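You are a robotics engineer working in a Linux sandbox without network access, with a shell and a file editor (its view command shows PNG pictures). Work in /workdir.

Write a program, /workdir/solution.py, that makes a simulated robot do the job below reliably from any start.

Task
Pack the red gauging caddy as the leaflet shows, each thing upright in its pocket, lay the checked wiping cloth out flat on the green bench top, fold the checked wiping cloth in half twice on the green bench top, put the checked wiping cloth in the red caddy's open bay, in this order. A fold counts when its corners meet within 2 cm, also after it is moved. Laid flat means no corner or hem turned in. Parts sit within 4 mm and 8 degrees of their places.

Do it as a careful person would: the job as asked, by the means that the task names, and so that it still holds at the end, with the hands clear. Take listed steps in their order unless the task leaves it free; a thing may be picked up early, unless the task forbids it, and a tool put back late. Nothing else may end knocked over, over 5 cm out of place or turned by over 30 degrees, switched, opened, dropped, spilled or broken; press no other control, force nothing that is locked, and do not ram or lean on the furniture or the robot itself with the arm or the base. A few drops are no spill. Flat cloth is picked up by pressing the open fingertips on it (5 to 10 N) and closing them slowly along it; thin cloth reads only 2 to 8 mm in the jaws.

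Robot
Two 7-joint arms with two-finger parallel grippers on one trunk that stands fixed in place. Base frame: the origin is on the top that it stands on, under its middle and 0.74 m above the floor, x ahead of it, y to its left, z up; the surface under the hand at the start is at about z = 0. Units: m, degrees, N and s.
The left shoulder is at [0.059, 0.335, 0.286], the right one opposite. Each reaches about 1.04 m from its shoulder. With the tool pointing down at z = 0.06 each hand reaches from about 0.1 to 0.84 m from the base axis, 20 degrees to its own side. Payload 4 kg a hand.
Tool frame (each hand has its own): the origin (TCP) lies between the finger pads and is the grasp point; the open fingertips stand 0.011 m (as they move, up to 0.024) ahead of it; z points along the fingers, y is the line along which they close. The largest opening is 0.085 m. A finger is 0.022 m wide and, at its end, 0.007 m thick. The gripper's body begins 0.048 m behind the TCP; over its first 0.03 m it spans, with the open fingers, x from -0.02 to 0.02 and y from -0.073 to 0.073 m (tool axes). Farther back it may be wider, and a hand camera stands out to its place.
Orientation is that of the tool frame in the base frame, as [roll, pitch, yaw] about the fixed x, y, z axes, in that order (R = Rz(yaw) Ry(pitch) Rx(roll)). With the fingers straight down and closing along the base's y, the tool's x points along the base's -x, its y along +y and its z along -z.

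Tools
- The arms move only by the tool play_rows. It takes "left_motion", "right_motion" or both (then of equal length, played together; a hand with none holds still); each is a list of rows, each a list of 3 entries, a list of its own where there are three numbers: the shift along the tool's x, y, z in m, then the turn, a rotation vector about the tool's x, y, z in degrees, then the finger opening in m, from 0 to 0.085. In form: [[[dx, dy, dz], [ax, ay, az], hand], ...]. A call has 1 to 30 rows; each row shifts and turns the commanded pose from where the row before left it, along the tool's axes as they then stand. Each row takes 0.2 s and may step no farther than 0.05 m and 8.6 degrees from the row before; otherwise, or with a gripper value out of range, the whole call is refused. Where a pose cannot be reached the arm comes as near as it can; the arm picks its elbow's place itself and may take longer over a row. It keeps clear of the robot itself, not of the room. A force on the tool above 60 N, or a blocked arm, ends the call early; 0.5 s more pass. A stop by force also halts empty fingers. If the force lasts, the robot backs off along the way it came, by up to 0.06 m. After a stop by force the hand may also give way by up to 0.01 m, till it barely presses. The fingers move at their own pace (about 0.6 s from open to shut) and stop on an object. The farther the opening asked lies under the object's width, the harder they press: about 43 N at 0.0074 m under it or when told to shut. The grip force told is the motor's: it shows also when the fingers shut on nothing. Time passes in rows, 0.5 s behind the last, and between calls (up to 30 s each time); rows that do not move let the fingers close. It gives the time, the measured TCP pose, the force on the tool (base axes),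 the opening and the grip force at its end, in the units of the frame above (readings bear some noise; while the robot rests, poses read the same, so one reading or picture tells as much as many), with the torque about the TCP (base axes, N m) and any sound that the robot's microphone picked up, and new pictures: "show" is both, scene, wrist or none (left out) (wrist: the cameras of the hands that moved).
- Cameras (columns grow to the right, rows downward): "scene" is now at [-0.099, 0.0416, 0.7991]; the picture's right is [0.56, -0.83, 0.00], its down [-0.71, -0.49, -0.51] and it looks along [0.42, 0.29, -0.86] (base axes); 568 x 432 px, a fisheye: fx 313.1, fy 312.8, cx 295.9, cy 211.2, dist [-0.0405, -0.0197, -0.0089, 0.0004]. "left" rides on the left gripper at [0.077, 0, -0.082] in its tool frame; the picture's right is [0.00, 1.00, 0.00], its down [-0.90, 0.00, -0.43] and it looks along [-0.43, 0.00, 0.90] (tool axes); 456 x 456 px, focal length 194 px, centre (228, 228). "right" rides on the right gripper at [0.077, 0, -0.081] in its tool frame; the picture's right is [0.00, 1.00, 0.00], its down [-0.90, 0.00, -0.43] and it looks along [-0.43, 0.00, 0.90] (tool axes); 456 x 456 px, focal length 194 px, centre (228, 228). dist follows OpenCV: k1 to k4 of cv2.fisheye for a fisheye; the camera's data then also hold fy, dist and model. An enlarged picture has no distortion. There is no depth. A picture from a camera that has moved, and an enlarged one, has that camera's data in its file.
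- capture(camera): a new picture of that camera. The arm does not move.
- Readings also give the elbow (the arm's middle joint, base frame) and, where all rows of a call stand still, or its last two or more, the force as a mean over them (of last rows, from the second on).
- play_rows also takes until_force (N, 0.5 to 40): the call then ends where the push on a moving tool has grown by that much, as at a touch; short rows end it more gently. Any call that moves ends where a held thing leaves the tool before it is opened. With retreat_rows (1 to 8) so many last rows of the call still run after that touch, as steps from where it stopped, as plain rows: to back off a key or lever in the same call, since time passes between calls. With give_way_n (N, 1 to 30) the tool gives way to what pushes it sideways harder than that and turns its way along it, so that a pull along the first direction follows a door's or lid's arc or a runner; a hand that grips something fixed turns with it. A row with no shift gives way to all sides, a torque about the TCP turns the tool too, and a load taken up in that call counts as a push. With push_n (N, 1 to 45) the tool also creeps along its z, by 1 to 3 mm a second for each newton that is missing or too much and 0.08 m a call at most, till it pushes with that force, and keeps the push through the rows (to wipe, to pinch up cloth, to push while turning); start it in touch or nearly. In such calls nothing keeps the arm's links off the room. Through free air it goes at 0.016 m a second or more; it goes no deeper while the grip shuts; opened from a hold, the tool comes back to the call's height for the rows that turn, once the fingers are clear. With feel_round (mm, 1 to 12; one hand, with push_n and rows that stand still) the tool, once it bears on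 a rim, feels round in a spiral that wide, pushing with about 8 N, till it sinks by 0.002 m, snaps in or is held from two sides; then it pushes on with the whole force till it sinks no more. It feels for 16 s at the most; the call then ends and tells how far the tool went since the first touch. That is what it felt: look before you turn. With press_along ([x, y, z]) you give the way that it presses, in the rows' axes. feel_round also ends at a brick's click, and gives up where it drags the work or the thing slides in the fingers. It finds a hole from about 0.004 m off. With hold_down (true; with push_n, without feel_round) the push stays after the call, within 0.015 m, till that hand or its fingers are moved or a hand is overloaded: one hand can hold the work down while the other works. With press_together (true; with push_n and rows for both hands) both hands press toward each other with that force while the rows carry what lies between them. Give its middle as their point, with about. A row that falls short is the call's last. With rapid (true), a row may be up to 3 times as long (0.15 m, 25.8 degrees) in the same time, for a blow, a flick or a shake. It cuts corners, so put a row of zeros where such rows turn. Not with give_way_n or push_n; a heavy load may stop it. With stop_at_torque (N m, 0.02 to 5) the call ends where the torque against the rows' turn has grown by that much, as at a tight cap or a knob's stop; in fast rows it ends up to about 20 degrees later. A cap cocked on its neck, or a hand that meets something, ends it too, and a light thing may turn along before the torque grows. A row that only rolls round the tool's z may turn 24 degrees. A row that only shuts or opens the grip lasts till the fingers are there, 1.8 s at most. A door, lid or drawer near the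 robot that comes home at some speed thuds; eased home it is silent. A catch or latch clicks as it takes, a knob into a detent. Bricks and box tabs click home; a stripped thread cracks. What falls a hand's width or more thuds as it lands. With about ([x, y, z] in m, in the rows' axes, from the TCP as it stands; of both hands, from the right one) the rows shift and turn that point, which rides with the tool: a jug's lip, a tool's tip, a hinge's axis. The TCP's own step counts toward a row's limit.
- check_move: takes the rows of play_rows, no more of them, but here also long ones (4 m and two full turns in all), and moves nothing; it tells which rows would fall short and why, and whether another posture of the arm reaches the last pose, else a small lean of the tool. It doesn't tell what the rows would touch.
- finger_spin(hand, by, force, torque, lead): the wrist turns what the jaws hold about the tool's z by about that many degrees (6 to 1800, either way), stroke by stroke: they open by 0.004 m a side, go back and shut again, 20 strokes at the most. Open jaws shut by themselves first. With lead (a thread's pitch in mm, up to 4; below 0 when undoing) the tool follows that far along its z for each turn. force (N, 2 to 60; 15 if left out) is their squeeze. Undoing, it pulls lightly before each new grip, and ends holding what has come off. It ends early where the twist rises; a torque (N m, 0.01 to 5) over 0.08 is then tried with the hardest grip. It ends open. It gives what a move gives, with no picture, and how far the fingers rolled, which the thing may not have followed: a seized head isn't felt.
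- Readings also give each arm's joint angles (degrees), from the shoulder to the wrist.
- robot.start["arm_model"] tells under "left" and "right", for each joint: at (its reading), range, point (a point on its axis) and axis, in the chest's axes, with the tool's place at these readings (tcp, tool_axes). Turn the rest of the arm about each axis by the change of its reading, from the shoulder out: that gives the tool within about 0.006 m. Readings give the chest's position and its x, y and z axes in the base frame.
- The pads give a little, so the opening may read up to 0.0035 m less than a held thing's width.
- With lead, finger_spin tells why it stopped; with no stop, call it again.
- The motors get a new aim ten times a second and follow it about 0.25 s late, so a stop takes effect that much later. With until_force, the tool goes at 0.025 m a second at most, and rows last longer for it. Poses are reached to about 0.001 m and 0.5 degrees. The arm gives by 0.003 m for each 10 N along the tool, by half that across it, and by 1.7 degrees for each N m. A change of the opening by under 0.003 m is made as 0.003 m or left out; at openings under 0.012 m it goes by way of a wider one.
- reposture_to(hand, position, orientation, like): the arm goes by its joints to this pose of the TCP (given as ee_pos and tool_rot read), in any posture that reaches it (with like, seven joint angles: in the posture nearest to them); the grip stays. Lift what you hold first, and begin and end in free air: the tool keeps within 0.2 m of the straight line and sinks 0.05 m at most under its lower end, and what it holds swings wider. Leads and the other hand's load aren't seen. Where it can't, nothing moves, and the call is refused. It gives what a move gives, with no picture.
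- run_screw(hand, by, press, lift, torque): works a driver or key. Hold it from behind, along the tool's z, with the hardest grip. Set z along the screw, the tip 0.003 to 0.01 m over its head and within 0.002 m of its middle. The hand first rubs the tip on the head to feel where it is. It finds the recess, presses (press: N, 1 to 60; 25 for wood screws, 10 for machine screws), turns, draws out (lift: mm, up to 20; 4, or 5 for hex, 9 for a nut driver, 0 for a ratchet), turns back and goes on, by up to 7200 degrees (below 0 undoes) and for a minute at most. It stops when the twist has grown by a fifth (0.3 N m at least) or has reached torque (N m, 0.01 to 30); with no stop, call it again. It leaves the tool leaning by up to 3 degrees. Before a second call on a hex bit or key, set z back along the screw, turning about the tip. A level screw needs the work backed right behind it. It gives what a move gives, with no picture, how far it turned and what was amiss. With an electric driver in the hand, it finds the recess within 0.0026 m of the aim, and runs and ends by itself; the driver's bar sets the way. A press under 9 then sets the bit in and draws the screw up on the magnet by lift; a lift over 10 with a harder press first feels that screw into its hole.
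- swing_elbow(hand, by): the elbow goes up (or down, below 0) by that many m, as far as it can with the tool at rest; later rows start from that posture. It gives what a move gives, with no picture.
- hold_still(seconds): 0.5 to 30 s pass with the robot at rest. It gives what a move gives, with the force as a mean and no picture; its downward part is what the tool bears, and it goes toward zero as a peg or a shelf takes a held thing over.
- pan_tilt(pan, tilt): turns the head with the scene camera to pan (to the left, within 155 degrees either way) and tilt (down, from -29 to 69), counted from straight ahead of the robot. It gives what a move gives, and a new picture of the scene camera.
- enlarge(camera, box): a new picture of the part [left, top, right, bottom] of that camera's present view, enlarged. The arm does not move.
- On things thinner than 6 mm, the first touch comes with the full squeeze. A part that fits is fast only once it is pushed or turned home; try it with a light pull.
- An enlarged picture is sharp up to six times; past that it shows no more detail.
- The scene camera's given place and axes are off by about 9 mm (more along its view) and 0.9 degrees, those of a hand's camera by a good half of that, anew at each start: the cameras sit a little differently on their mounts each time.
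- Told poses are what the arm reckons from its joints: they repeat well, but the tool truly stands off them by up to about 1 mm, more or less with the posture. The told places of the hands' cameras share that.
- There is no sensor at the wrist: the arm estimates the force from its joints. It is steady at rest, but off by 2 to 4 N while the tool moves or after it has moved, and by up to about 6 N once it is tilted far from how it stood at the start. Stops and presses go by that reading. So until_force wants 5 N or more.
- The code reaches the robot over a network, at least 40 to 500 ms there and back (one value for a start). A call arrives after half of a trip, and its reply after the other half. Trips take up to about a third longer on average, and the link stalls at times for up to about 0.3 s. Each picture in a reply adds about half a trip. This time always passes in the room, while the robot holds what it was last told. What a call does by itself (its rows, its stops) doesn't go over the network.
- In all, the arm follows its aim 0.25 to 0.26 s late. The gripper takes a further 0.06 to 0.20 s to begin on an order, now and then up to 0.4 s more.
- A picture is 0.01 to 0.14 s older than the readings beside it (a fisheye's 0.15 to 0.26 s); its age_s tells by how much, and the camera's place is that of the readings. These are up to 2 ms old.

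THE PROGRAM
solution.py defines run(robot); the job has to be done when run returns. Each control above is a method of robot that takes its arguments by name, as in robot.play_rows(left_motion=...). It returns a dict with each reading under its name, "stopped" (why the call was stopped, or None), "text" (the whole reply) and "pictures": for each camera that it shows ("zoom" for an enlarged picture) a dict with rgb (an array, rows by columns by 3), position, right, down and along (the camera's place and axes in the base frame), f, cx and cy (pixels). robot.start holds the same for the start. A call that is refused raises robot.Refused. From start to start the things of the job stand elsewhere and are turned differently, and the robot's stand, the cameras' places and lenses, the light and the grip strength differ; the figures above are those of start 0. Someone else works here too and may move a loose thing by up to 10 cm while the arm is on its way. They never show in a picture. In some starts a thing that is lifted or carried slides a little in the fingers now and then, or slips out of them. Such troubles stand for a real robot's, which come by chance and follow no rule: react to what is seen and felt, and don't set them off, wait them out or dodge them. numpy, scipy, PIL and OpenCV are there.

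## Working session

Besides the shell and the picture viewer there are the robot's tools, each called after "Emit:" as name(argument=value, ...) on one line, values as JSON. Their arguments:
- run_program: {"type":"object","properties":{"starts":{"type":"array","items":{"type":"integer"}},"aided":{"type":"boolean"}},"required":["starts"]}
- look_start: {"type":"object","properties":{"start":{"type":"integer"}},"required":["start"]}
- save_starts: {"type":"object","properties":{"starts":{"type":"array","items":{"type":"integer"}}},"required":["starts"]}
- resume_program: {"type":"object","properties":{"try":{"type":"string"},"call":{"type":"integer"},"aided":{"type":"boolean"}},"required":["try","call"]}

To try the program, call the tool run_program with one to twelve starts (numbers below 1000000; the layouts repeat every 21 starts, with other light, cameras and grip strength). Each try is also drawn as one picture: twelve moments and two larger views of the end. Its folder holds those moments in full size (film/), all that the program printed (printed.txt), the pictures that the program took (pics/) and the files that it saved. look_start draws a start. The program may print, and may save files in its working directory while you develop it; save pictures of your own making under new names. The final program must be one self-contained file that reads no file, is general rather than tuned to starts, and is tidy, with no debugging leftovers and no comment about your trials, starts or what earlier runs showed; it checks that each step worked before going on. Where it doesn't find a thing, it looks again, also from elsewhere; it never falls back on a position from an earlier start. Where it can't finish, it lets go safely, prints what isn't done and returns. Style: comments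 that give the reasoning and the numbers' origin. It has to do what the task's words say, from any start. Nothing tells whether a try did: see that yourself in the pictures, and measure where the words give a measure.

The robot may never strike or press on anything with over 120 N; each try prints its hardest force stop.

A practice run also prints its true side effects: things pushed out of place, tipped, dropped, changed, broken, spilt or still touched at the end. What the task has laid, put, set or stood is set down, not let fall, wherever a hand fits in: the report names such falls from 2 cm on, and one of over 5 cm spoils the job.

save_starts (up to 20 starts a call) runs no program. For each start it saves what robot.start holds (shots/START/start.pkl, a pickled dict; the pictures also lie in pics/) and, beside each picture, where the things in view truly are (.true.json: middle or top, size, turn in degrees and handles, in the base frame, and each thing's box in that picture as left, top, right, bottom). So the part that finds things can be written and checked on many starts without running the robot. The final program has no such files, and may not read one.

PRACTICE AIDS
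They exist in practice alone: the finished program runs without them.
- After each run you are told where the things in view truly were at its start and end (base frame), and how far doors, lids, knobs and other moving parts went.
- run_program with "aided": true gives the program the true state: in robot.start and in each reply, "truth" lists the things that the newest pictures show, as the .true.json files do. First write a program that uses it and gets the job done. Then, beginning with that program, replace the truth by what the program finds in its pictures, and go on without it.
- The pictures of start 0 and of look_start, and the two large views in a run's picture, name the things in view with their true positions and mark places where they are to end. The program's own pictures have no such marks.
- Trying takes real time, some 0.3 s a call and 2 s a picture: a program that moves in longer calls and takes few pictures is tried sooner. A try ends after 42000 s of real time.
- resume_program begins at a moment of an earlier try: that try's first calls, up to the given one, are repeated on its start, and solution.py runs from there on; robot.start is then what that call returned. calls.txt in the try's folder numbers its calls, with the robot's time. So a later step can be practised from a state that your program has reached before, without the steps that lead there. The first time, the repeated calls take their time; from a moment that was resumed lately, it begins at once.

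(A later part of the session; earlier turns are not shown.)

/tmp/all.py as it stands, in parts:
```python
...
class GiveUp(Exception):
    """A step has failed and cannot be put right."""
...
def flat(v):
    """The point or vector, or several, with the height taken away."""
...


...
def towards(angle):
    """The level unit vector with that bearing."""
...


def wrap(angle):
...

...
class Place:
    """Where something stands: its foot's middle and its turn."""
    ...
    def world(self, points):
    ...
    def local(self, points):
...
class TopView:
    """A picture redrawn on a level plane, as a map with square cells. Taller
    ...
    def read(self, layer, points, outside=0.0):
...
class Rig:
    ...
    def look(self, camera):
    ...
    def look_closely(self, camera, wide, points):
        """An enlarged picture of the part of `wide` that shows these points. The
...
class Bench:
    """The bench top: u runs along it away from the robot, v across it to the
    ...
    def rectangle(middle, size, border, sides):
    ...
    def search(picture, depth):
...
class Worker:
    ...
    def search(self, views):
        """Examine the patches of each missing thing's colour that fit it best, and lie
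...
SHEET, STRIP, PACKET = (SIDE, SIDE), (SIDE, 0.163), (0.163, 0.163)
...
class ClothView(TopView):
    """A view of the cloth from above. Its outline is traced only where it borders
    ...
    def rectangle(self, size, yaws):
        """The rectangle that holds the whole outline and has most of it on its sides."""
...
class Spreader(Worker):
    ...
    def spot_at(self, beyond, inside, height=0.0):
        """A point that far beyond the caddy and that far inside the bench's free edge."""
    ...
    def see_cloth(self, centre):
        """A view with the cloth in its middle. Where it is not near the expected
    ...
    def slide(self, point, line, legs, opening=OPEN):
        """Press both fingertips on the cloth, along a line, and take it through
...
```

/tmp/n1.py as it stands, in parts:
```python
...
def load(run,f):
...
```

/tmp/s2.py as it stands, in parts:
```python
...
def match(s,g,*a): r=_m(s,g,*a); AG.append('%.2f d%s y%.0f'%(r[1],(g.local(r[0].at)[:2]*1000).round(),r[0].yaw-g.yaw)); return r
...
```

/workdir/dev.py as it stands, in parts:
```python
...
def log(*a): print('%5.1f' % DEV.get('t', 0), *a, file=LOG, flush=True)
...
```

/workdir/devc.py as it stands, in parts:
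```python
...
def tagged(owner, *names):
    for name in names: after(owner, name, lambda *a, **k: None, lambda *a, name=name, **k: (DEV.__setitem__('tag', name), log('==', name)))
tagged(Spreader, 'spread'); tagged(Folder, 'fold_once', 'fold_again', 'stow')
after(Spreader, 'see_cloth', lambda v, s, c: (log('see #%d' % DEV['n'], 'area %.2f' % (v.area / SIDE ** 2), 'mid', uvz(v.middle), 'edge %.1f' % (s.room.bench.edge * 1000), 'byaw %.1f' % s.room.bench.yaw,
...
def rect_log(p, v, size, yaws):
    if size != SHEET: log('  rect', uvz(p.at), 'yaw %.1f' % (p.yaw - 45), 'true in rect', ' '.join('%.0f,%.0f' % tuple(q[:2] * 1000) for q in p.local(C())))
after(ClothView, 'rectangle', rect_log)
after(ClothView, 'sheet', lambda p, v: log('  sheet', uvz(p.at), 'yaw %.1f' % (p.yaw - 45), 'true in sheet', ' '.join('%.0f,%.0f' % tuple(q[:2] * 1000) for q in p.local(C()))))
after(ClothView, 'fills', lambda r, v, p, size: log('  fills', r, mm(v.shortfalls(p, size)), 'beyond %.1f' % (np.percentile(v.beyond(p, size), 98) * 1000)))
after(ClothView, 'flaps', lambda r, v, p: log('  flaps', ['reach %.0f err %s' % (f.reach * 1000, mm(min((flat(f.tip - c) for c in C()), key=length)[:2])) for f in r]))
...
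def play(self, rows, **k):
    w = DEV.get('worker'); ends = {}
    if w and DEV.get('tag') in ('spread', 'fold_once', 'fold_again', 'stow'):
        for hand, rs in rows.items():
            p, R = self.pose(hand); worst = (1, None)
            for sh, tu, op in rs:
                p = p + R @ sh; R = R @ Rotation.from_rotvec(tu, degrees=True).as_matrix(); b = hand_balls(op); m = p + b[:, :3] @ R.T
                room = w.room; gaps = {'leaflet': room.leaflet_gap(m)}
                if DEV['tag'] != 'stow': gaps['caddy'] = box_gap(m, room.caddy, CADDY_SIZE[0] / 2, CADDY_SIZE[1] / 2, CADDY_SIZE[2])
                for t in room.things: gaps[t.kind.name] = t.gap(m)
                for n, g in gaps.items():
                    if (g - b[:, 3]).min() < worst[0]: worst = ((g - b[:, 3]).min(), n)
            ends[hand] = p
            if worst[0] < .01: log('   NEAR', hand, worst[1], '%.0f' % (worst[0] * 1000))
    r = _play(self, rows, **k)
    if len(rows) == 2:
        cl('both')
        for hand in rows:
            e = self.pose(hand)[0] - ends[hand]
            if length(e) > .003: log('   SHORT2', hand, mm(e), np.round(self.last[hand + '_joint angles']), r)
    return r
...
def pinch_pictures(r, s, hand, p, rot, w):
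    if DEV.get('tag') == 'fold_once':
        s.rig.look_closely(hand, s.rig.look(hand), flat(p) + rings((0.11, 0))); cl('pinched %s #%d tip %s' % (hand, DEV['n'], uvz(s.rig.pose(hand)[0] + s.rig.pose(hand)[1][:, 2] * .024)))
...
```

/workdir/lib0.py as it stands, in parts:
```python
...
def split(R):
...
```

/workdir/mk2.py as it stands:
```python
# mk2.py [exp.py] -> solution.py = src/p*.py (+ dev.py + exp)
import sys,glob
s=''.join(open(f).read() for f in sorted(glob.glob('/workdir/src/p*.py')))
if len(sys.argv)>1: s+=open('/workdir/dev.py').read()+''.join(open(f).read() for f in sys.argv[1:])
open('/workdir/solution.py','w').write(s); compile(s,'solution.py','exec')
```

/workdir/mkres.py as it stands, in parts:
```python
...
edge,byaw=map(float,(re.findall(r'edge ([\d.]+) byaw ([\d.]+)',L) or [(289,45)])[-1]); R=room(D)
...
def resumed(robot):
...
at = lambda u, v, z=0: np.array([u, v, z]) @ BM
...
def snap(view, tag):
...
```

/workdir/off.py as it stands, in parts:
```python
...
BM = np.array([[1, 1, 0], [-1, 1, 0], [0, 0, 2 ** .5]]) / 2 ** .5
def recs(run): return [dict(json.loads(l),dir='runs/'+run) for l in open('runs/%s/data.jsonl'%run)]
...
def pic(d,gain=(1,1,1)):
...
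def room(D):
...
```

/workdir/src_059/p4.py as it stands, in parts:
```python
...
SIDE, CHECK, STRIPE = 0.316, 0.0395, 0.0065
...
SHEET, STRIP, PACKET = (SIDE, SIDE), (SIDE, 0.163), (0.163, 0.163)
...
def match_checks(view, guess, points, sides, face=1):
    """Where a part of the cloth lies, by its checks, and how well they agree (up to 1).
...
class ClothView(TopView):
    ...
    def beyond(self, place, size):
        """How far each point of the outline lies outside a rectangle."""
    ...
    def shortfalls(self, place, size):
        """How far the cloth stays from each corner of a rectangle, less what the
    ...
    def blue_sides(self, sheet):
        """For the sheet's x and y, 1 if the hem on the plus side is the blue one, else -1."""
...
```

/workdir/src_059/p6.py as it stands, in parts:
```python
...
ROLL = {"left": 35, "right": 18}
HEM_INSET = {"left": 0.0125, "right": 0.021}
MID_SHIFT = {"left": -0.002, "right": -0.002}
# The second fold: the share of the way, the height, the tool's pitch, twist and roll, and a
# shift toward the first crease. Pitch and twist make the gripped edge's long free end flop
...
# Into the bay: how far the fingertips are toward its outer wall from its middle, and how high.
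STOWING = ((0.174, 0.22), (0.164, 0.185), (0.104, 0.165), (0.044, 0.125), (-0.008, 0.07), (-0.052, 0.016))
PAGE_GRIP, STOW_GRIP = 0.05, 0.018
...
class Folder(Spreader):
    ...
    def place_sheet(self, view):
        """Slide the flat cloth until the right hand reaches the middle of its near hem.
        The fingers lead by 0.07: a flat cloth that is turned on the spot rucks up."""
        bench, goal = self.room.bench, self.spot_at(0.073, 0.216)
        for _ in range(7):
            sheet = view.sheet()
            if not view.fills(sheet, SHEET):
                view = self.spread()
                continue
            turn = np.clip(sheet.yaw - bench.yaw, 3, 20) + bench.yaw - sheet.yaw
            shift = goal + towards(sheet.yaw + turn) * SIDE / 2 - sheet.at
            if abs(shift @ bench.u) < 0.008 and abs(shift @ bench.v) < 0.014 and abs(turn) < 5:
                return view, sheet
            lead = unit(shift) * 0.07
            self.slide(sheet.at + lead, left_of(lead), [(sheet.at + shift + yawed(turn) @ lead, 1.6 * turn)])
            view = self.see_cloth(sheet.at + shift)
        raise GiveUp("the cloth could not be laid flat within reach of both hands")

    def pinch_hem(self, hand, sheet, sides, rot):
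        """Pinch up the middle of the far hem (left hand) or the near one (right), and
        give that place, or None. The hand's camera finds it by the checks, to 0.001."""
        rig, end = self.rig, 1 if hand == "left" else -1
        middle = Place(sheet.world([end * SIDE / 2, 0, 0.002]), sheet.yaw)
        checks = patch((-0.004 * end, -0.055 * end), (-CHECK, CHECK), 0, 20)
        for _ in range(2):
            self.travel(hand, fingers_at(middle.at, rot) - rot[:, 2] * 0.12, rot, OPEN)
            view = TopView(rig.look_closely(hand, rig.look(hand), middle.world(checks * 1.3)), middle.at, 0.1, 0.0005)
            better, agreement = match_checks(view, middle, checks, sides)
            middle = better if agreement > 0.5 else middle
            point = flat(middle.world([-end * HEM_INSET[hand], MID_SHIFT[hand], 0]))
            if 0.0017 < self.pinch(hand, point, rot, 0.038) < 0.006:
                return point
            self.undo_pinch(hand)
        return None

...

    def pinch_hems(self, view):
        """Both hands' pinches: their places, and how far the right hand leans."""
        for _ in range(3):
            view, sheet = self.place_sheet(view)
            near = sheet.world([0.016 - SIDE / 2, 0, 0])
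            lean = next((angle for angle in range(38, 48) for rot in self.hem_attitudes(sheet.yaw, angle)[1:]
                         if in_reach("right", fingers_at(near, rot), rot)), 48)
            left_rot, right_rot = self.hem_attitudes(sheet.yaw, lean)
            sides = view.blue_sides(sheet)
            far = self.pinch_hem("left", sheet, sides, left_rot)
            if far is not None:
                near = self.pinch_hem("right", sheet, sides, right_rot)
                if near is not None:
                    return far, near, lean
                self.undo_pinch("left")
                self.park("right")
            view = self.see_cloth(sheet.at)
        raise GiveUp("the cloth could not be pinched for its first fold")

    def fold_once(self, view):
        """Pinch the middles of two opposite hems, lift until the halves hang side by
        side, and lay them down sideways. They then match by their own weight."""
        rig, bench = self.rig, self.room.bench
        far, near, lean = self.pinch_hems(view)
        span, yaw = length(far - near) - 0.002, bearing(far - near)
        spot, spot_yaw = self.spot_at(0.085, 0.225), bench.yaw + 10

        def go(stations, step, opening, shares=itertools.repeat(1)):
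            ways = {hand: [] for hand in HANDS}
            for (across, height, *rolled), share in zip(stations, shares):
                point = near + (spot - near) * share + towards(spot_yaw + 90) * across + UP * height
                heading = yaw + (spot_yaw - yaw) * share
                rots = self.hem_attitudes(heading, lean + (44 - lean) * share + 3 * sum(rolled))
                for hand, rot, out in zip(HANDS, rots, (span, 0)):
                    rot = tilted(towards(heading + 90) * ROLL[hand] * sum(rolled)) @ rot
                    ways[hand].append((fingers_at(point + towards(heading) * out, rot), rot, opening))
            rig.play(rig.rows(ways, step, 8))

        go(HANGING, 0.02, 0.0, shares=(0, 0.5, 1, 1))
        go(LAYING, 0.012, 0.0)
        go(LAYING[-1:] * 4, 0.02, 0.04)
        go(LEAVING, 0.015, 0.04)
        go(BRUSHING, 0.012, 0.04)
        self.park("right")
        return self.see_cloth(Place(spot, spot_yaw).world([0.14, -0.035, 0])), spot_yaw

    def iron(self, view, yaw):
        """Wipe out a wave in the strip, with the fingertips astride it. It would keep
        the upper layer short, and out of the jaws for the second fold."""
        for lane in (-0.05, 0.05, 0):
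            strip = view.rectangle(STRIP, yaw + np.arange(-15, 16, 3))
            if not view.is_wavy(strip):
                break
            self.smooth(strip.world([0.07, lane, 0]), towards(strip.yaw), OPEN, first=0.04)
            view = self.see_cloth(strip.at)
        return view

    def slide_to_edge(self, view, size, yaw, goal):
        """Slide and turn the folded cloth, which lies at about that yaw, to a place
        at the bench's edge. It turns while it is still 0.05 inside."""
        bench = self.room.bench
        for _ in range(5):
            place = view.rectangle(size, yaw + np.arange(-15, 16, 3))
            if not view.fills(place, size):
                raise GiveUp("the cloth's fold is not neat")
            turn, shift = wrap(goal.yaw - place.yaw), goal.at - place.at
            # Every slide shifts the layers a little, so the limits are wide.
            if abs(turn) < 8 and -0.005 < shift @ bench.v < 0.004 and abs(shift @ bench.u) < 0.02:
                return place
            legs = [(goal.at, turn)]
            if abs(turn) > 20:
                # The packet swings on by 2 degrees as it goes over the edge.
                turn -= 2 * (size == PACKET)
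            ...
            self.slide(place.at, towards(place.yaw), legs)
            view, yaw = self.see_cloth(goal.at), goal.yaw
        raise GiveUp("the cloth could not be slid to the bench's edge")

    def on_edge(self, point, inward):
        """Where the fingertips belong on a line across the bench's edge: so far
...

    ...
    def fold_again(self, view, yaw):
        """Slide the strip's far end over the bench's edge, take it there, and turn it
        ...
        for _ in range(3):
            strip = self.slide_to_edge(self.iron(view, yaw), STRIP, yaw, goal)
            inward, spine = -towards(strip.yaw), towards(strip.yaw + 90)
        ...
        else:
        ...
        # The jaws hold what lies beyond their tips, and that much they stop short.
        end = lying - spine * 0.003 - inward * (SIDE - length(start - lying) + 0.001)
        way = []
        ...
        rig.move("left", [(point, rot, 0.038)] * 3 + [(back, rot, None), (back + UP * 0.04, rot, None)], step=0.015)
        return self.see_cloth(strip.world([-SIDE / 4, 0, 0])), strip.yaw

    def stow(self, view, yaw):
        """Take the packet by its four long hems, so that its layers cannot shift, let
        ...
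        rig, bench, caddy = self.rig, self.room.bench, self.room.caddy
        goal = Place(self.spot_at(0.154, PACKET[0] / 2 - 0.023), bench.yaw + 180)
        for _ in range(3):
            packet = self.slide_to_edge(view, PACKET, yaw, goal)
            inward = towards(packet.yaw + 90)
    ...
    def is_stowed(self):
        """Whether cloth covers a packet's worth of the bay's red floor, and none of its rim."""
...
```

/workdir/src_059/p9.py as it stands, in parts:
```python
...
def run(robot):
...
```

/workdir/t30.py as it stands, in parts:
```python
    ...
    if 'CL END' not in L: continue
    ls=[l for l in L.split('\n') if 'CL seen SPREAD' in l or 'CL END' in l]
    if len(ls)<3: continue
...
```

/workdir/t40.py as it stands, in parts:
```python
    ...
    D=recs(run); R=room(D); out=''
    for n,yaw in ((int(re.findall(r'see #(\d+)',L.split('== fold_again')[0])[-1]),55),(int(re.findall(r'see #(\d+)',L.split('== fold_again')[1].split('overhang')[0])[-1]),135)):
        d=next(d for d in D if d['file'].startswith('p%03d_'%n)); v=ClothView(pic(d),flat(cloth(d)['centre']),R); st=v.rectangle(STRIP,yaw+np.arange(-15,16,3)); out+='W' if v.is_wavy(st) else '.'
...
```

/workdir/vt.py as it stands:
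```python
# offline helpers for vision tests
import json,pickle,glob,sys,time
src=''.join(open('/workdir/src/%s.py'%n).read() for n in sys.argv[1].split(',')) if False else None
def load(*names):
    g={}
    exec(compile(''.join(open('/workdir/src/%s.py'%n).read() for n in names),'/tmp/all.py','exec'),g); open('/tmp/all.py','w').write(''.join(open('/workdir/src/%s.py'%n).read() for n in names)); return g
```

```bash
cd /workdir; cat > t50.py <<'E'
import glob,re,sys,numpy as np
def cs(l): return np.array([[int(k) for k in m] for m in re.findall(r'(-?\d+),(-?\d+),(-?\d+)',l)[-4:]],float)
for f in sorted(sum((glob.glob('runs/%s_*/log.txt'%b) for b in sys.argv[1:]),[])):
    s=open(f).read()
    if '== fold_once' not in s: continue
    s=s[s.index('== fold_once'):]; s=s.split('== fold_again')[0]; L=s.split('\n')
    try:
        sh=[l for l in L if 'true in sheet' in l][-1]; yaw=float(re.search(r'yaw (-?[\d.]+)',sh).group(1))
        z=cs([l for l in L if 'CL seen' in l and 'PAIRS' not in l][-1])[:,2] if any('CL seen' in l and 'PAIRS' not in l for l in L) else None
        P={}
        for i,l in enumerate(L):
            m=re.match(r'\s*([\d.]+)\s+pinch (\w+) .* w ([\d.]+)',l)
            if m: P[m.group(2)]=(float(m.group(3)),float(m.group(1))-float(L[i-1].split()[0]))
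        hem=[re.search(r'middle (\S+) hem len (\d+)',l).groups() for l in L if 'true middle' in l][-2:]
        both=[l for l in L if 'CL both' in l]; seen=[l for l in L if 'CL seen PAIRS' in l][0]
        pr=lambda l:' '.join(re.search(r'2-1 (\S+) 3-0 (\S+)',l).groups())
        print(f[5:8]+f[14:17],'y%2.0f'%yaw,'L %.1f %2.0fs R %.1f %2.0fs'%(*P['left'],*P['right']),hem[0][0],hem[0][1],hem[1][0],hem[1][1],'| hang',pr(both[0]),cs(both[0])[:,2].astype(int),'| end',pr(seen))
    except Exception as e: print(f,'?',e)
E
python t50.py 051 056 058 060
```

```text
051140 y17 L 4.8  2s R 2.5  7s -15.5,-1.2 309 8.3,-2.1 320 | hang -3,-24 -7,-44 [16  5  5 21] | end -5,-9 0,-6
051141 y11 L 3.6  3s R 2.4  3s -13.2,-1.9 311 7.0,-1.6 318 | hang -1,-33 -6,-40 [17  1  3 26] | end -4,-7 1,-5
051142 y13 L 3.6  8s R 4.0 12s -14.0,-0.7 310 4.1,-2.3 317 | hang 1,-44 -13,-23 [17 12 12 25] | end -5,-8 0,-4
051145 y 7 L 2.4  8s R 2.4 12s -13.3,-2.2 312 4.7,-1.8 315 | hang 1,-49 -26,-15 [17  8 20 17] | end -5,-6 -3,-9
051146 y11 L 4.0  3s R 2.5  3s -13.9,-2.0 312 8.8,-1.5 317 | hang -1,-28 -9,-54 [18 11 10 27] | end -2,-7 1,-4
051147 y11 L 2.4  8s R 2.4  7s -14.0,-1.2 311 4.8,-1.3 316 | hang -2,-46 -17,-17 [21  6  9 29] | end -4,-7 -21,1
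051148 y10 L 3.6  8s R 2.8 11s -14.2,-2.8 314 5.8,-1.3 315 | hang -0,-67 -16,-11 [16 11 22 22] | end -7,-7 -4,-9
051149 y10 L 4.0  3s R 4.3  3s -13.4,-2.2 315 8.0,-2.3 318 | hang -1,-30 -14,-26 [14  9 10 21] | end -4,-7 -2,-6
051151 y 8 L 2.6  3s R 2.9  7s -14.7,-1.9 311 6.8,-1.9 315 | hang -0,-57 -14,-20 [20  5  9 28] | end -3,-12 -5,-1
056153 y14 L 4.0  3s R 2.4  7s -12.9,-0.1 312 7.1,-2.0 318 | hang -6,-23 -20,-21 [17 10  7 17] | end -8,-9 -2,-8
056154 y14 L 4.0  3s R 2.8  7s -13.2,-1.9 312 6.2,-2.2 319 | hang -3,-39 -2,-33 [15 10 11 27] | end -4,-10 2,-6
056155 y 8 L 3.6  3s R 4.4  2s -12.4,-1.0 312 6.5,-3.2 317 | hang 1,-46 -22,-13 [17  4 17 18] | end -5,-6 -2,-10
056156 y14 L 2.4  7s R 2.4 12s -14.7,-1.1 310 8.5,-1.8 319 | hang -7,-21 -8,-39 [16  3  3 16] | end -5,-8 -0,-5
056157 y15 L 2.9  7s R 2.6  3s -15.6,-2.5 310 9.1,-2.8 319 | hang -5,-35 -5,-19 [15 10 10 14] | end -5,-8 -1,-6
056158 y10 L 3.5  3s R 2.9  7s -11.8,-1.1 314 8.5,-2.6 316 | hang -10,-36 -9,-15 [16  6  9 23] | end -6,-7 -4,-6
056159 y15 L 3.7  3s R 2.3  3s -14.4,-2.2 312 5.1,-2.7 317 | hang 3,-57 -5,-29 [16  9 14 25] | end -4,-6 -2,-6
056160 y18 L 3.6  3s R 3.6  7s -14.2,-3.1 309 7.6,-1.5 319 | hang -2,-27 -7,-44 [17  7  5 24] | end -2,-10 -0,-1
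056161 y13 L 2.5  8s R 2.8 12s -14.0,-1.7 312 4.4,-2.4 316 | hang -2,-35 -12,-19 [20 16 15 27] | end -5,-7 2,-5
056162 y12 L 2.5  7s R 2.5 12s -13.0,-1.9 310 10.6,-1.3 320 | hang 3,-39 -6,-25 [16  9 12 17] | end -4,-8 0,-6
056163 y16 L 3.6  3s R 3.6  7s -14.1,-2.3 310 7.9,-2.4 318 | hang -4,-16 -4,-51 [18  1  1 27] | end -3,-7 -0,-5
058164 y 8 L 2.4  7s R 2.4  7s -14.7,-1.0 312 6.7,-2.2 319 | hang -5,-45 -5,-19 [16  5 11 16] | end -2,-8 -1,-6
058165 y13 L 4.1  2s R 3.0  3s -13.8,-2.3 312 6.4,-2.5 317 | hang 2,-44 -7,-40 [17  6  8 22] | end -3,-10 0,-4
058166 y 9 L 2.3  4s R 2.3  7s -13.1,-1.5 311 3.1,-2.8 314 | hang 1,-37 -1,-12 [16  6 11 24] | end -0,-5 2,-3
058167 y13 L 4.1  3s R 4.1  3s -14.1,-2.3 312 6.8,-3.3 316 | hang -2,-46 -4,-35 [16  8  9 21] | end -1,-11 -1,0
058168 y12 L 2.3  8s R 2.3 12s -14.4,-2.6 311 12.6,-2.4 321 | hang -4,-40 -5,-23 [17  7 14 14] | end -5,-8 -2,-5
058169 y 9 L 2.4  8s R 2.4 12s -14.7,-0.2 309 5.4,-0.6 317 | hang -4,-57 -21,-13 [19  6 12 22] | end -7,-8 -3,-10
058170 y 4 L 2.4  7s R 2.4  7s -19.0,-1.6 314 5.6,-2.2 317 | hang -1,-44 -10,-33 [14 14 14 16] | end -5,-8 -7,-4
058172 y 7 L 3.9  2s R 2.4  7s -14.3,-3.4 314 6.3,-2.5 317 | hang -4,-39 -5,-20 [15  5 10 20] | end -5,-7 -2,-5
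058173 y 6 L 4.4 11s R 2.3  7s -13.7,-2.5 315 6.4,-3.2 318 | hang -0,-43 -4,-25 [16  4 10 20] | end -3,-8 -2,-6
058174 y13 L 2.6  2s R 2.6  7s -13.2,-3.1 309 6.1,-0.8 316 | hang -5,-39 0,-47 [19  5  7 30] | end -3,-10 1,-7
058175 y15 L 4.0  3s R 2.4  3s -14.3,-2.2 311 10.2,-2.0 319 | hang -1,-41 -6,-40 [17  8  8 22] | end -6,-8 -2,-6
058176 y12 L 3.6  3s R 4.1  2s -14.1,-1.6 309 9.9,-2.8 318 | hang -3,-43 -22,-31 [19  6  8 18] | end -6,-9 -2,-8
060189 y14 L 4.2  8s R 2.7  3s -15.8,-2.1 309 4.7,-2.2 318 | hang -3,-30 -3,-35 [15  9  9 23] | end -2,-9 1,-3
060190 y 7 L 3.7  2s R 2.2  4s -12.4,-0.6 311 4.5,-2.7 316 | hang -2,-34 -22,-26 [20  7  9 17] | end -6,-7 -1,-9
060191 y12 L 2.3  7s R 2.3  4s -14.2,-0.3 311 6.9,-2.6 317 | hang -7,-42 -3,-22 [16  6 11 15] | end -4,-5 -2,-6
060192 y14 L 4.3  3s R 5.2  3s -14.2,-2.7 311 3.9,-3.3 317 | hang -2,-40 -6,-34 [15 10 11 26] | end -1,-7 1,-2
060193 y13 L 2.4  9s R 2.4 12s -14.6,-2.5 312 6.7,-1.1 319 | hang -1,-22 -23,-11 [17 28 11 22] | end 12,-39 -11,11
060194 y10 L 2.4  3s R 2.4  7s -13.1,-2.3 311 6.4,-1.0 317 | hang -1,-36 -14,-17 [18  7 10 21] | end -6,-9 -2,-10
060195 y16 L 4.0  3s R 2.9  3s -14.5,-0.6 310 5.9,-1.9 317 | hang -1,-39 -2,-48 [16  7  8 29] | end -1,-8 2,-1
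060196 y11 L 2.3  8s R 2.3  2s -13.6,-1.7 313 4.6,-0.5 315 | hang 1,-54 -14,-11 [17  6 17 27] | end -9,-7 -4,-6
060197 y 7 L 2.4 10s R 2.8 16s -13.8,-1.8 313 5.6,-2.8 315 | hang -1,-41 -7,-33 [16  9 11 27] | end -2,-12 -1,0
060198 y 4 L 4.0  3s R 2.2  2s -12.9,-1.1 311 6.2,-1.6 317 | hang -2,-32 -1,-37 [17  7  9 27] | end -4,-6 3,-3
060199 y16 L 2.3  3s R 2.3  3s -14.5,-3.0 313 6.5,-1.9 318 | hang 7,-42 -6,-23 [16  8 11 23] | end -5,-8 1,-3
060200 y13 L 4.2  2s R 4.9  3s -14.7,-1.7 312 6.3,-1.8 318 | hang -6,-32 -8,-35 [16  3  6 22] | end -7,-8 -1,-6
```

```bash
cd /workdir; for b in "056" "058" "060"; do python t30.py $b >/dev/null; python - <<'E'
import numpy as np
np.set_printoptions(precision=1,suppress=True,linewidth=200)
R=np.load('/tmp/R.npy')
for i,n in ((0,'F2 '),(2,'bay')): print(n,'a',R[:,i,:,0].mean(0),R[:,i,:,0].std(0),'b',R[:,i,:,1].mean(0),R[:,i,:,1].std(0))
E
done; python t30.py 060 | cut -c1-50 | head -10; sed -n 1,181p src/p4.py | sed -n '/def rectangle/,/def flaps/p'
```

```text
F2  a [-3.4 -1.9  4.3  1. ] [1.5 1.3 1.  1.2] b [-4.3 -1.7  6.2 -0.2] [1.7 1.2 1.3 1.3]
bay a [-5.3 -0.5  4.8  1. ] [1.5 1.1 1.3 0.8] b [ 0.1 -6.6  4.4  2.1] [1.7 1.1 0.9 1.1]
F2  a [-0.7 -4.5  2.2  3. ] [1.5 1.5 1.3 0.9] b [-3.3 -2.7  5.8  0.1] [1.8 1.6 1.4 1.7]
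bay a [-3.1 -2.7  2.4  3.3] [1.3 1.2 1.5 1.1] b [ 0.5 -8.6  5.2  2.9] [2.  1.5 1.2 1.8]
F2  a [-1.2 -3.7  2.   2.8] [2.  2.3 1.8 1.7] b [-3.7 -1.   6.7 -2. ] [2.2 1.6 1.3 1.3]
bay a [-3.2 -2.2  2.6  2.9] [2.  2.4 1.5 1.5] b [ 0.7 -6.5  5.3  0.6] [2.6 1.3 1.1 1.7]
60_189 3 b -2  -2   6  -2 z 6  1  4  4 =11 | b -2 
60_190 3 b -7   0   8  -1 z 7  1  5  6 =16 | b -7 
60_191 3 b -3  -0   4  -0 z 8  1  6  7 = 8 | b -3 
60_192 3 b -4   1   8  -4 z 6  1  4  4 =14 | b -4 
60_195 3 b -3  -2   6  -2 z 7  1  4  5 =11 | b -1 
60_196 3 b -6   2   8  -2 z 6  1  4  4 =16 | b -6 
60_197 3 b  1  -4   8  -4 z 5  1  4  5 =13 | b  1 
60_198 3 b -3  -1   5  -1 z 8  1  2  4 =10 | b -3 
60_199 3 b -4  -2   7  -1 z 7  1  4  5 =13 | b -4 
60_200 3 b -6  -0   8  -2 z 6  1  3  5 =14 | b -4 
    def rectangle(self, size, yaws):
        """The rectangle that holds the whole outline and has most of it on its sides."""
        def score(place):
            out = self.beyond(place, size)
            return np.mean(1 / (1 + (out / 0.003) ** 2) - np.clip(out - 0.003, 0, 0.03) * 100)

        starts = []
        for yaw in yaws:
            local = (self.outline @ yawed(yaw))[:, :2]
            ends = np.array([local.min(0) + np.array(size) / 2, local.max(0) - np.array(size) / 2])
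            starts += [Place(yawed(yaw) @ [x, y, 0], yaw) for x in ends[:, 0] for y in ends[:, 1]]
        return climb(score, max(starts, key=score), 0.004, 0.0005)[0]

    def sheet(self):
        """Where the cloth would lie if it were flat. Wrinkles draw it together, so
        the square is centred on it where it nearly spans the square."""
        place = self.rectangle(SHEET, self.bench_top.yaw + np.arange(-25, 65, 3))
        low, high = np.percentile(place.local(self.outline), (0.3, 99.7), axis=0)
        return Place(place.world(np.where(high - low > SIDE - 0.04, (low + high) / 2, 0)), place.yaw)

    def shortfalls(self, place, size):
        """How far the cloth stays from each corner of a rectangle, less what the
        corner juts over the bench's edge."""
        cloth, corners = flat(self.grid[self.mask]), place.world(CORNERS * [*size, 0] / 2)
        jutting = np.maximum(corners @ self.bench_top.v - self.bench_top.edge + 0.003, 0)
        return np.array([np.linalg.norm(cloth - corner, axis=1).min() for corner in corners]) - jutting

    def fills(self, place, size):
        """Whether the cloth has this rectangle's shape, to within the 0.02 that a fold allows."""
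        return self.shortfalls(place, size).max() < 0.022 and np.percentile(self.beyond(place, size), 98) < 0.012

    def is_wavy(self, strip):
        """Whether a wave crosses the strip's far end. It puts the checks there out
        of step with those in the middle; the slack of a good fold makes 0.004."""
        def checks(middle):
            points = patch((middle - CHECK * 0.49, middle + CHECK * 0.49), (-0.06, 0.04), 0.005, 40)
            blue = self.read(self.blue, strip.world(points))
            return np.mean((blue - blue.mean()) * np.exp(2j * np.pi * points[:, 0] / CHECK)) / blue.std()

        return abs(checks(0.135) / checks(0) - np.exp(-2j * np.pi * 0.004 / CHECK)) > 0.7

    def turned_in(self, sheet, side):
        """The sheet's outward direction nearest to `side`, and three points on the
        cloth's edge there, each with what the cloth lacks of its full width."""
        outward = towards(sheet.yaw + 90 * round((bearing(side) - sheet.yaw) / 90))
        out, along, _ = Place(sheet.at, bearing(outward)).local(self.grid[self.mask]).T
        edges = {station: out[abs(along - station) < 0.012].max(initial=0) for station in (-0.11, 0, 0.11)}
        return outward, [(sheet.at + left_of(outward) * station + outward * edge, SIDE - edge + out.min())
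                         for station, edge in edges.items()]

    def blue_sides(self, sheet):
        """For the sheet's x and y, 1 if the hem on the plus side is the blue one, else -1."""
        local, sides = sheet.local(self.outline), []
        depths = 0.002 + np.arange(20) * CHECK / 20
        for axis in np.eye(3)[:2]:
            on_hem = abs(local @ axis) > SIDE / 2 - 0.015
            inward = -np.outer(np.sign(local[on_hem] @ axis), depths)
            blue = self.read(self.blue, sheet.world(local[on_hem, None] + inward[..., None] * axis))
            sides.append(1 if (blue * np.sin(2 * np.pi * inward / CHECK)).sum() < 0 else -1)
        return np.array(sides)

    def flaps(self, sheet):
```

```bash
cd /workdir; cat > t51.py <<'E'
# F2: does the strip's shape predict where the top pair lands?
from off import *
import re
def cs(l): return np.array([[int(k) for k in m] for m in re.findall(r'(-?\d+),(-?\d+),(-?\d+)',l)[-4:]],float)
rows=[]
for f in sorted(sum((glob.glob('runs/%s_*/log.txt'%b) for b in sys.argv[1:]),[])):
    s=open(f).read(); run=f.split('/')[1]
    if '== stow' not in s: continue
    L=s[s.index('== fold_again'):s.index('== stow')].split('\n')
    i=max(i for i,l in enumerate(L) if 'true in rect' in l); T=np.array([list(map(float,x.split(','))) for x in L[i].split('true in rect')[1].split()])
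    n=int(re.search(r'see #(\d+)',[l for l in L[:i] if 'see #' in l][-1]).group(1)); yaw=float(re.search(r'yaw (-?[\d.]+)',L[i]).group(1)); c=cs([l for l in L if 'CL seen SPREAD' in l][-1])
    D=recs(run); R=room(D); R.bench=Bench(45,-.24,1.24,-.42,.289); d=[d for d in D if d['file'].startswith('p%03d_'%n)][0]
    v=ClothView(pic(d),np.array([.736,.147,0])@BM,R); st=v.rectangle(STRIP,135+np.arange(-15,16,3)); x,y,_=st.local(v.outline).T
    side=lambda a,b,sg: np.median(y[(x>a)&(x<b)&(y*sg>.05)])*1000
    xe=np.median(x[(x<-.13)&(y<-.02)&(y>-.06)])*1000
    r=[side(.1,.135,-1),side(-.145,-.11,-1),side(.1,.135,1),side(-.145,-.11,1),xe]
    tb=(c[0,0]+c[3,0]-c[1,0]-c[2,0])/2; ta=-(c[0,1]+c[3,1]-c[1,1]-c[2,1])/2
    rows.append(r+list(T[:,1])+list(T[:,0])+[yaw,ta,tb,c[3,0]-c[2,0],c[0,0]-c[2,0],int(run[:3])]); print(run[:3]+run[9:],np.round(rows[-1]).astype(int).tolist())
np.save('/tmp/F2.npy',rows)
E
python mk2.py; python t51.py 056 058 060 | tail -12; python - <<'E'
import numpy as np
np.set_printoptions(precision=2,suppress=True,linewidth=200)
A=np.load('/tmp/F2.npy'); 
for b in np.unique(A[:,-1]): A[A[:,-1]==b,-5:-1]-=A[A[:,-1]==b,-5:-1].mean(0)
names='hemfar hemnear spfar spnear xe y0 y1 y2 y3 x0 x1 x2 x3 yaw'.split()
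for j,n in ((-5,'ta'),(-4,'tb'),(-3,'3-2'),(-2,'0-2')): print(n,'sd %.1f'%A[:,j].std(),' '.join('%s %.2f'%(m,np.corrcoef(A[:,i],A[:,j])[0,1]) for i,m in enumerate(names)))
for cols in ([0,1],[0,1,2,3],[5,6,7,8]):
  for j in (-4,-2):
    X=np.column_stack([A[:,cols]-A[:,cols].mean(0)]); k=np.linalg.lstsq(X,A[:,j],rcond=None)[0]; print(cols,j,k,'res %.1f'%(A[:,j]-X@k).std())
print(A[:,:5].mean(0),A[:,:5].std(0))
E
```

```text
058176 [-77, -81, 84, 84, -158, -66, -72, -82, -74, 160, -148, -154, 160, 90, 2, -6, -6, -13, 58]
060189 [-76, -81, 84, 83, -157, -70, -74, -83, -73, 161, -150, -152, 163, 89, 3, -4, -9, -8, 60]
060190 [-78, -81, 82, 83, -158, -66, -74, -81, -75, 159, -149, -153, 159, 90, 0, -8, -9, -15, 60]
060191 [-77, -81, 84, 83, -158, -68, -74, -78, -74, 158, -150, -153, 158, 89, 0, -4, -4, -7, 60]
060192 [-75, -80, 84, 82, -157, -69, -76, -82, -71, 160, -149, -150, 163, 88, 6, -8, -12, -12, 60]
060194 [-76, -81, 83, 82, -157, -64, -73, -81, -73, 162, -149, -153, 162, 90, 7, -12, -12, -19, 60]
060195 [-76, -81, 83, 83, -158, -71, -73, -81, -71, 158, -152, -153, 162, 89, -2, -4, -8, -9, 60]
060196 [-75, -80, 85, 83, -158, -64, -75, -80, -69, 165, -146, -153, 164, 90, 9, -9, -10, -14, 60]
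060197 [-75, -81, 82, 83, -157, -73, -71, -82, -72, 159, -153, -154, 159, 90, -3, -4, -12, -7, 60]
060198 [-76, -79, 84, 83, -157, -67, -73, -78, -71, 158, -151, -155, 161, 89, 0, -4, -6, -8, 60]
060199 [-75, -81, 84, 83, -157, -69, -72, -81, -73, 159, -150, -155, 161, 90, 0, -5, -8, -11, 60]
060200 [-75, -81, 84, 83, -157, -68, -74, -82, -73, 161, -148, -155, 161, 90, 2, -7, -9, -13, 60]
ta sd 2.6 hemfar 0.10 hemnear 0.18 spfar 0.20 spnear -0.12 xe 0.07 y0 0.44 y1 -0.51 y2 -0.20 y3 0.20 x0 0.75 x1 0.67 x2 0.35 x3 0.62 yaw -0.11
tb sd 2.5 hemfar -0.10 hemnear -0.10 spfar -0.10 spnear 0.09 xe 0.09 y0 -0.67 y1 0.24 y2 0.26 y3 -0.29 x0 -0.25 x1 -0.47 x2 -0.22 x3 -0.35 yaw 0.09
3-2 sd 2.6 hemfar -0.45 hemnear 0.02 spfar 0.02 spnear 0.07 xe -0.11 y0 -0.21 y1 0.03 y2 0.53 y3 -0.40 x0 -0.18 x1 -0.11 x2 -0.27 x3 -0.37 yaw 0.20
0-2 sd 3.1 hemfar 0.08 hemnear -0.09 spfar 0.00 spnear 0.07 xe 0.10 y0 -0.74 y1 0.15 y2 0.26 y3 -0.13 x0 -0.26 x1 -0.48 x2 -0.05 x3 -0.28 yaw -0.04
[0, 1] -4 [-0.19 -0.48] res 2.5
[0, 1] -2 [ 0.3  -0.74] res 3.1
[0, 1, 2, 3] -4 [-0.06 -0.34 -0.28  0.41] res 2.5
[0, 1, 2, 3] -2 [ 0.46 -0.62 -0.18  0.74] res 3.1
[5, 6, 7, 8] -4 [-0.79 -0.02  0.73 -0.02] res 1.6
[5, 6, 7, 8] -2 [-1.23 -0.29  1.07  0.29] res 1.5
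[ -76.5   -80.7    83.32   83.1  -157.26] [1.03 0.46 0.69 0.49 0.25]
```

```bash
cd /workdir; for r in runs/051_* runs/056_* runs/058_* runs/060_*; do sed -n '/== fold_again/,/== stow/p' $r/log.txt 2>/dev/null | grep -m1 fills | awk -v r=${r#runs/} '{printf "%s:%s/%s  ", substr(r,10), $4, $6}'; done | fold -w 200; echo; sed -n 1,62p src/p4.py; grep -n "" runs/060_start193/calls.txt | sed -n '252,262p'
```

```text
140:0.7,0.2,0.8,9.5/6.0  141:2.7,0.5,1.1,10.6/6.4  142:1.4,0.4,0.6,10.8/6.6  145:1.8,0.5,1.5,9.8/7.2  146:2.3,0.6,1.0,9.6/6.0  147:0.7,0.1,1.7,11.5/4.8  148:3.3,0.5,1.7,9.9/6.9  149:3.2,0.3,0.6,9.8/6.
2  151:0.4,0.4,0.9,11.9/4.1  153:1.5,0.5,3.5,10.1/7.4  154:1.8,0.7,0.9,9.0/6.5  155:0.6,0.3,1.6,7.3/6.0  156:0.7,0.3,0.3,10.2/6.9  157:0.1,0.7,1.1,10.7/6.3  158:3.1,0.3,3.1,10.8/6.5  159:2.3,0.9,1.4,1
0.0/6.7  160:0.5,0.6,0.2,11.6/6.1  161:3.4,0.4,1.5,11.2/6.7  162:2.0,0.5,1.8,11.2/6.0  163:0.8,0.6,2.2,9.4/5.7  164:0.4,0.7,0.3,9.9/7.5  165:0.2,1.1,0.9,11.1/5.6  166:1.9,0.2,3.4,9.9/5.4  167:0.4,0.6,
0.2,11.8/5.9  168:0.6,0.4,0.9,11.1/7.0  169:0.9,0.7,1.2,9.1/7.2  170:0.9,0.7,0.7,10.1/9.7  172:0.9,0.3,0.7,11.3/7.1  173:0.6,0.5,0.4,9.9/7.0  174:2.8,0.6,2.1,10.5/6.8  175:1.0,0.6,0.6,9.6/6.6  176:1.7
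,0.2,0.7,9.8/6.7  189:0.4,0.4,0.5,10.1/6.1  190:1.6,0.5,1.0,9.9/6.9  191:1.1,0.2,2.8,9.9/8.3  192:1.7,0.9,1.6,10.0/5.7  193:0.6,0.4,1.7,10.5/11.7  194:2.0,0.5,1.2,10.5/7.5  195:1.6,0.7,0.2,11.0/6.2  1
96:1.4,0.7,1.7,13.9/7.3  197:0.4,1.3,0.8,11.5/5.1  198:0.4,0.3,6.6,9.9/4.9  199:2.3,0.2,1.8,11.4/4.8  200:2.0,0.2,0.9,12.3/6.6  


# ---------------------------------------------------------------- seeing the cloth

# The cloth is a square with eight checks to a side. Of two opposite hems one runs
# along the outer edge of a blue stripe, whose middle lies STRIPE from it.
SIDE, CHECK, STRIPE = 0.316, 0.0395, 0.0065
CORNERS = np.array([[1, 1, 0], [-1, 1, 0], [-1, -1, 0], [1, -1, 0]])
# Its outline when flat, folded once and folded twice.
SHEET, STRIP, PACKET = (SIDE, SIDE), (SIDE, 0.163), (0.163, 0.163)


def mirrored(vectors, along):
    """Level vectors mirrored about a direction."""
    normal = left_of(along)
    return vectors - 2 * np.multiply.outer(vectors @ normal, normal)


def match_checks(view, guess, points, sides, face=1):
    """Where a part of the cloth lies, by its checks, and how well they agree (up to 1).
    The points count from a corner or a hem's middle; face is -1 for the back."""
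    wave = np.cos(2 * np.pi * (points[:, :2] + sides * STRIPE) / CHECK).sum(1)

    def score(place):
        warm = view.read(view.warm, place.world(points * [1, face, 1]))
        return -np.corrcoef(wave, warm)[0, 1] if warm.std() > 0 else 0.0

    # A wider search could lock on to the next check.
    shifts = np.arange(-0.012, 0.013, 0.006)
    starts = [guess.moved(change) for change in itertools.product(shifts, shifts, (-6, 0, 6))]
    return climb(score, max(starts, key=score), 0.003, 0.0003)


@dataclass
class Flap:
    """A corner that is turned in: where its tip lies and where it belongs, and at
    both places the directions of its longer and its shorter hem."""
    tip: np.ndarray
    hems: np.ndarray
    home: np.ndarray
    home_hems: np.ndarray
    outward: np.ndarray  # square to its crease
    large: bool          # whether it takes in most of a hem and is too wide to wipe open

    @property
    def reach(self):
        return length(self.home - self.tip)


class ClothView(TopView):
    """A view of the cloth from above. Its outline is traced only where it borders
    on the bench top: the floor and the leaflet are too like it in colour."""

    def __init__(self, picture, centre, room, half=0.3, cell=0.001):
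        super().__init__(picture, centre, half, cell, height=0.003)
        self.bench_top = room.bench
        box = block(CADDY_SIZE) + 0.003 * np.sign(block(CADDY_SIZE))
        hidden = self.silhouette(room.caddy.world(box)) | self.grown(self.silhouette(room.leaflet.world(LEAFLET)), 0.02)
        for side in (-1, 1):
            finger = block((0.03, 0.036, 0.05)) + [0, side * 0.056, -0.035] - CAMERA_AT
            hidden |= self.silhouette(self.eye + finger @ picture.carrier.T)
        # Where a bright picture clips the bench's green, its red is still under the cloth's.
252:252 426.2 s play_rows
253:253 432.6 s play_rows
254:254 434.2 s play_rows
255:255 437.3 s play_rows
256:256 440.9 s play_rows
257:257 446.9 s play_rows
258:258 450.2 s play_rows
259:259 450.5 s capture
260:260 450.8 s enlarge
261:261 455.1 s play_rows
262:262 456.2 s play_rows
```

```bash
cd /workdir; cp -r src src_060; python - <<'E'
s=open('src/p6.py').read()
def rep(a,b):
    global s
    assert s.count(a)==1,a
    s=s.replace(a,b)
rep('''STOWING = ((0.174, 0.22), (0.164, 0.185), (0.104, 0.165), (0.044, 0.125), (-0.008, 0.07), (-0.052, 0.016))''',
    '''STOWING = ((0.174, 0.22), (0.164, 0.185), (0.104, 0.165), (0.046, 0.125), (-0.004, 0.07), (-0.048, 0.016))''')
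rep('''HEM_INSET = {"left": 0.0125, "right": 0.021}
MID_SHIFT = {"left": -0.002, "right": -0.002}
''','''# The pinches lie this far inside their hems, and a little to the upper half's side.
HEM_INSET, MID_SHIFT = {"left": 0.0125, "right": 0.021}, -0.002
# Where the right hand just reaches the near hem: beyond the caddy, inside the bench's edge.
HEM_SPOT = (0.073, 0.216)
''')
rep('self.spot_at(0.073, 0.216)','self.spot_at(*HEM_SPOT)')
rep('''    def pinch_hem(self, hand, sheet, sides, rot):
        """Pinch up the middle of the far hem (left hand) or the near one (right), and
        give that place, or None. The hand's camera finds it by the checks, to 0.001."""''','''    def place_strip(self, view, yaw):
        """Slide the strip until its crease lies as the flat cloth's middle line did."""
        crease = Place(self.spot_at(*HEM_SPOT), self.room.bench.yaw + 10)
        goal = Place(crease.world([SIDE / 2, -STRIP[1] / 2, 0]), crease.yaw)
        view, strip = self.slide_folded(view, STRIP, yaw, goal)
        return view, Place(strip.world([0, STRIP[1] / 2, 0]), strip.yaw)

    def pinch_hem(self, hand, sheet, sides, rot):
        """Pinch up the middle of the far hem (left hand) or the near one (right), and give
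        that place, or None. On a flat cloth the hand's camera finds it by the checks, to 0.001."""''')
rep('''            view = TopView(rig.look_closely(hand, rig.look(hand), middle.world(checks * 1.3)), middle.at, 0.1, 0.0005)
            better, agreement = match_checks(view, middle, checks, sides)
            middle = better if agreement > 0.5 else middle
            point = flat(middle.world([-end * HEM_INSET[hand], MID_SHIFT[hand], 0]))''','''            if sides is not None:
                close = rig.look_closely(hand, rig.look(hand), middle.world(checks * 1.3))
                better, agreement = match_checks(TopView(close, middle.at, 0.1, 0.0005), middle, checks, sides)
                middle = better if agreement > 0.5 else middle
            point = flat(middle.world([-end * HEM_INSET[hand], MID_SHIFT, 0]))''')
rep('''    def pinch_hems(self, view):
        """Both hands' pinches: their places, and how far the right hand leans."""
        for _ in range(3):
            view, sheet = self.place_sheet(view)
''','''    def pinch_hems(self, view, creased):
        """Both hands' pinches: their places, and how far the right hand leans. A cloth
        that is creased already, at about that yaw, is taken by the crease's ends."""
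        for _ in range(3):
            view, sheet = self.place_sheet(view) if creased is None else self.place_strip(view, creased)
''')
rep("sides = view.blue_sides(sheet)\n","sides = view.blue_sides(sheet) if creased is None else None\n")
rep('''    def fold_once(self, view):
        """Pinch the middles of two opposite hems, lift until the halves hang side by
        side, and lay them down sideways. They then match by their own weight."""
        rig, bench = self.rig, self.room.bench
        far, near, lean = self.pinch_hems(view)
''','''    def hang_and_lay(self, far, near, lean):
        """Lift the pinches until the halves hang side by side, and lay them down
        sideways. They then match by their own weight."""
        rig, bench = self.rig, self.room.bench
''')
a=s.index('    def slide_to_edge'); b=s.index('    def on_edge')
s=s[:a]+'''    def fold_once(self, view):
        """The first fold. A pleat in the lower half makes that stick out askew, by 0.01 or
        more; the strip is then hung once more, so that the pleat falls out."""
        yaw = None
        for _ in range(3):
            view, yaw = self.hang_and_lay(*self.pinch_hems(view, yaw))
            view = self.iron(view, yaw)
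            if view.fills(view.folded(STRIP, yaw), STRIP, 0.0105):
                return view, yaw
        raise GiveUp("the cloth's first fold is not neat")

    def slide_folded(self, view, size, yaw, goal):
        """Slide and turn the folded cloth, which lies at about that yaw, to a place. On the
        way to the bench's edge it turns while it is still 0.05 inside."""
        bench = self.room.bench
        for _ in range(5):
            place = view.folded(size, yaw)
            turn, shift = wrap(goal.yaw - place.yaw), goal.at - place.at
            # Every slide shifts the layers a little, so the limits are wide.
            if abs(turn) < 8 and -0.005 < shift @ bench.v < 0.004 and abs(shift @ bench.u) < 0.02:
                return view, place
            legs = [(goal.at, turn)]
            if abs(turn) > 20:
                # The packet swings on by 2 degrees as it goes over the edge.
                turn -= 2 * (size == PACKET)
                legs = [(goal.at - bench.v * 0.05 + bench.u * 0.025 * (size == STRIP), turn), (goal.at, turn)]
            self.slide(place.at, towards(place.yaw), legs)
            view, yaw = self.see_cloth(goal.at), goal.yaw
        raise GiveUp("the folded cloth could not be slid into place")

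'''+s[b:]
rep("strip = view.rectangle(STRIP, yaw + np.arange(-15, 16, 3))","strip = view.folded(STRIP, yaw)")
rep("strip = self.slide_to_edge(self.iron(view, yaw), STRIP, yaw, goal)","view, strip = self.slide_folded(view, STRIP, yaw, goal)")
rep('''            view, yaw = self.see_cloth(goal.at), goal.yaw
        else:
            raise GiveUp("the cloth could not be gripped for its second fold")''','''            view, yaw = self.iron(self.see_cloth(goal.at), goal.yaw), goal.yaw
        else:
            raise GiveUp("the cloth could not be gripped for its second fold")''')
rep("end = lying - spine * 0.003 -","end = lying - spine * 0.005 -")
rep('''        return self.see_cloth(strip.world([-SIDE / 4, 0, 0])), strip.yaw
''','''        view = self.see_cloth(strip.world([-SIDE / 4, 0, 0]))
        if not view.fills(view.folded(PACKET, strip.yaw), PACKET, 0.015):
            raise GiveUp("the cloth's second fold is not neat")
        return view, strip.yaw
''')
rep('''        goal = Place(self.spot_at(0.154, PACKET[0] / 2 - 0.023), bench.yaw + 180)''','''        # The hems are staggered by up to 0.02, and the shortest must be in the jaws too.
        goal = Place(self.spot_at(0.154, PACKET[0] / 2 - 0.028), bench.yaw + 180)''')
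rep("packet = self.slide_to_edge(view, PACKET, yaw, goal)","view, packet = self.slide_folded(view, PACKET, yaw, goal)")
open('src/p6.py','w').write(s)
s=open('src/p4.py').read()
rep('''    def fills(self, place, size):
        """Whether the cloth has this rectangle's shape, to within the 0.02 that a fold allows."""
        return self.shortfalls(place, size).max() < 0.022 and np.percentile(self.beyond(place, size), 98) < 0.012
''','''    def folded(self, size, yaw):
        """Where the folded cloth lies, at about that yaw."""
        return self.rectangle(size, yaw + np.arange(-15, 16, 3))

    def fills(self, place, size, jut=0.012):
        """Whether the cloth has this rectangle's shape: it reaches the corners to within
        the 0.02 that a fold allows, and juts out by no more than that."""
        return self.shortfalls(place, size).max() < 0.022 and np.percentile(self.beyond(place, size), 98) < jut
''')
open('src/p4.py','w').write(s)
s=open('devc.py').read()
rep("lambda r, v, p, size: log('  fills'","lambda r, v, p, size, *a: log('  fills'")
rep("tagged(Folder, 'fold_once', 'fold_again', 'stow')","tagged(Folder, 'fold_once', 'fold_again', 'stow', 'place_strip')")
rep("('spread', 'fold_once', 'fold_again', 'stow')","('spread', 'fold_once', 'fold_again', 'stow', 'place_strip')")
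rep("if DEV.get('tag') == 'fold_once':","if DEV.get('tag') in ('fold_once', 'place_strip'):")
open('devc.py','w').write(s)
E
python mkres.py 060_start193; cat > e26.py <<'E'
def run(robot):
    rig, w = resumed(robot); yaw = 55
    try:
        view = w.see_cloth(at(.77, .075)); snap(view, 'before')
        view, yaw = w.hang_and_lay(*w.pinch_hems(view, yaw)); snap(view, 'rehung')
        view = w.iron(view, yaw); view.fills(view.folded(STRIP, yaw), STRIP, .0105)
        view, yaw = w.fold_again(view, yaw); snap(view, 'F2'); w.stow(view, yaw); w.is_stowed()
    except Exception: log(traceback.format_exc())
E
python mk2.py devc.py res.py e26.py
```

```text
(no output)
```

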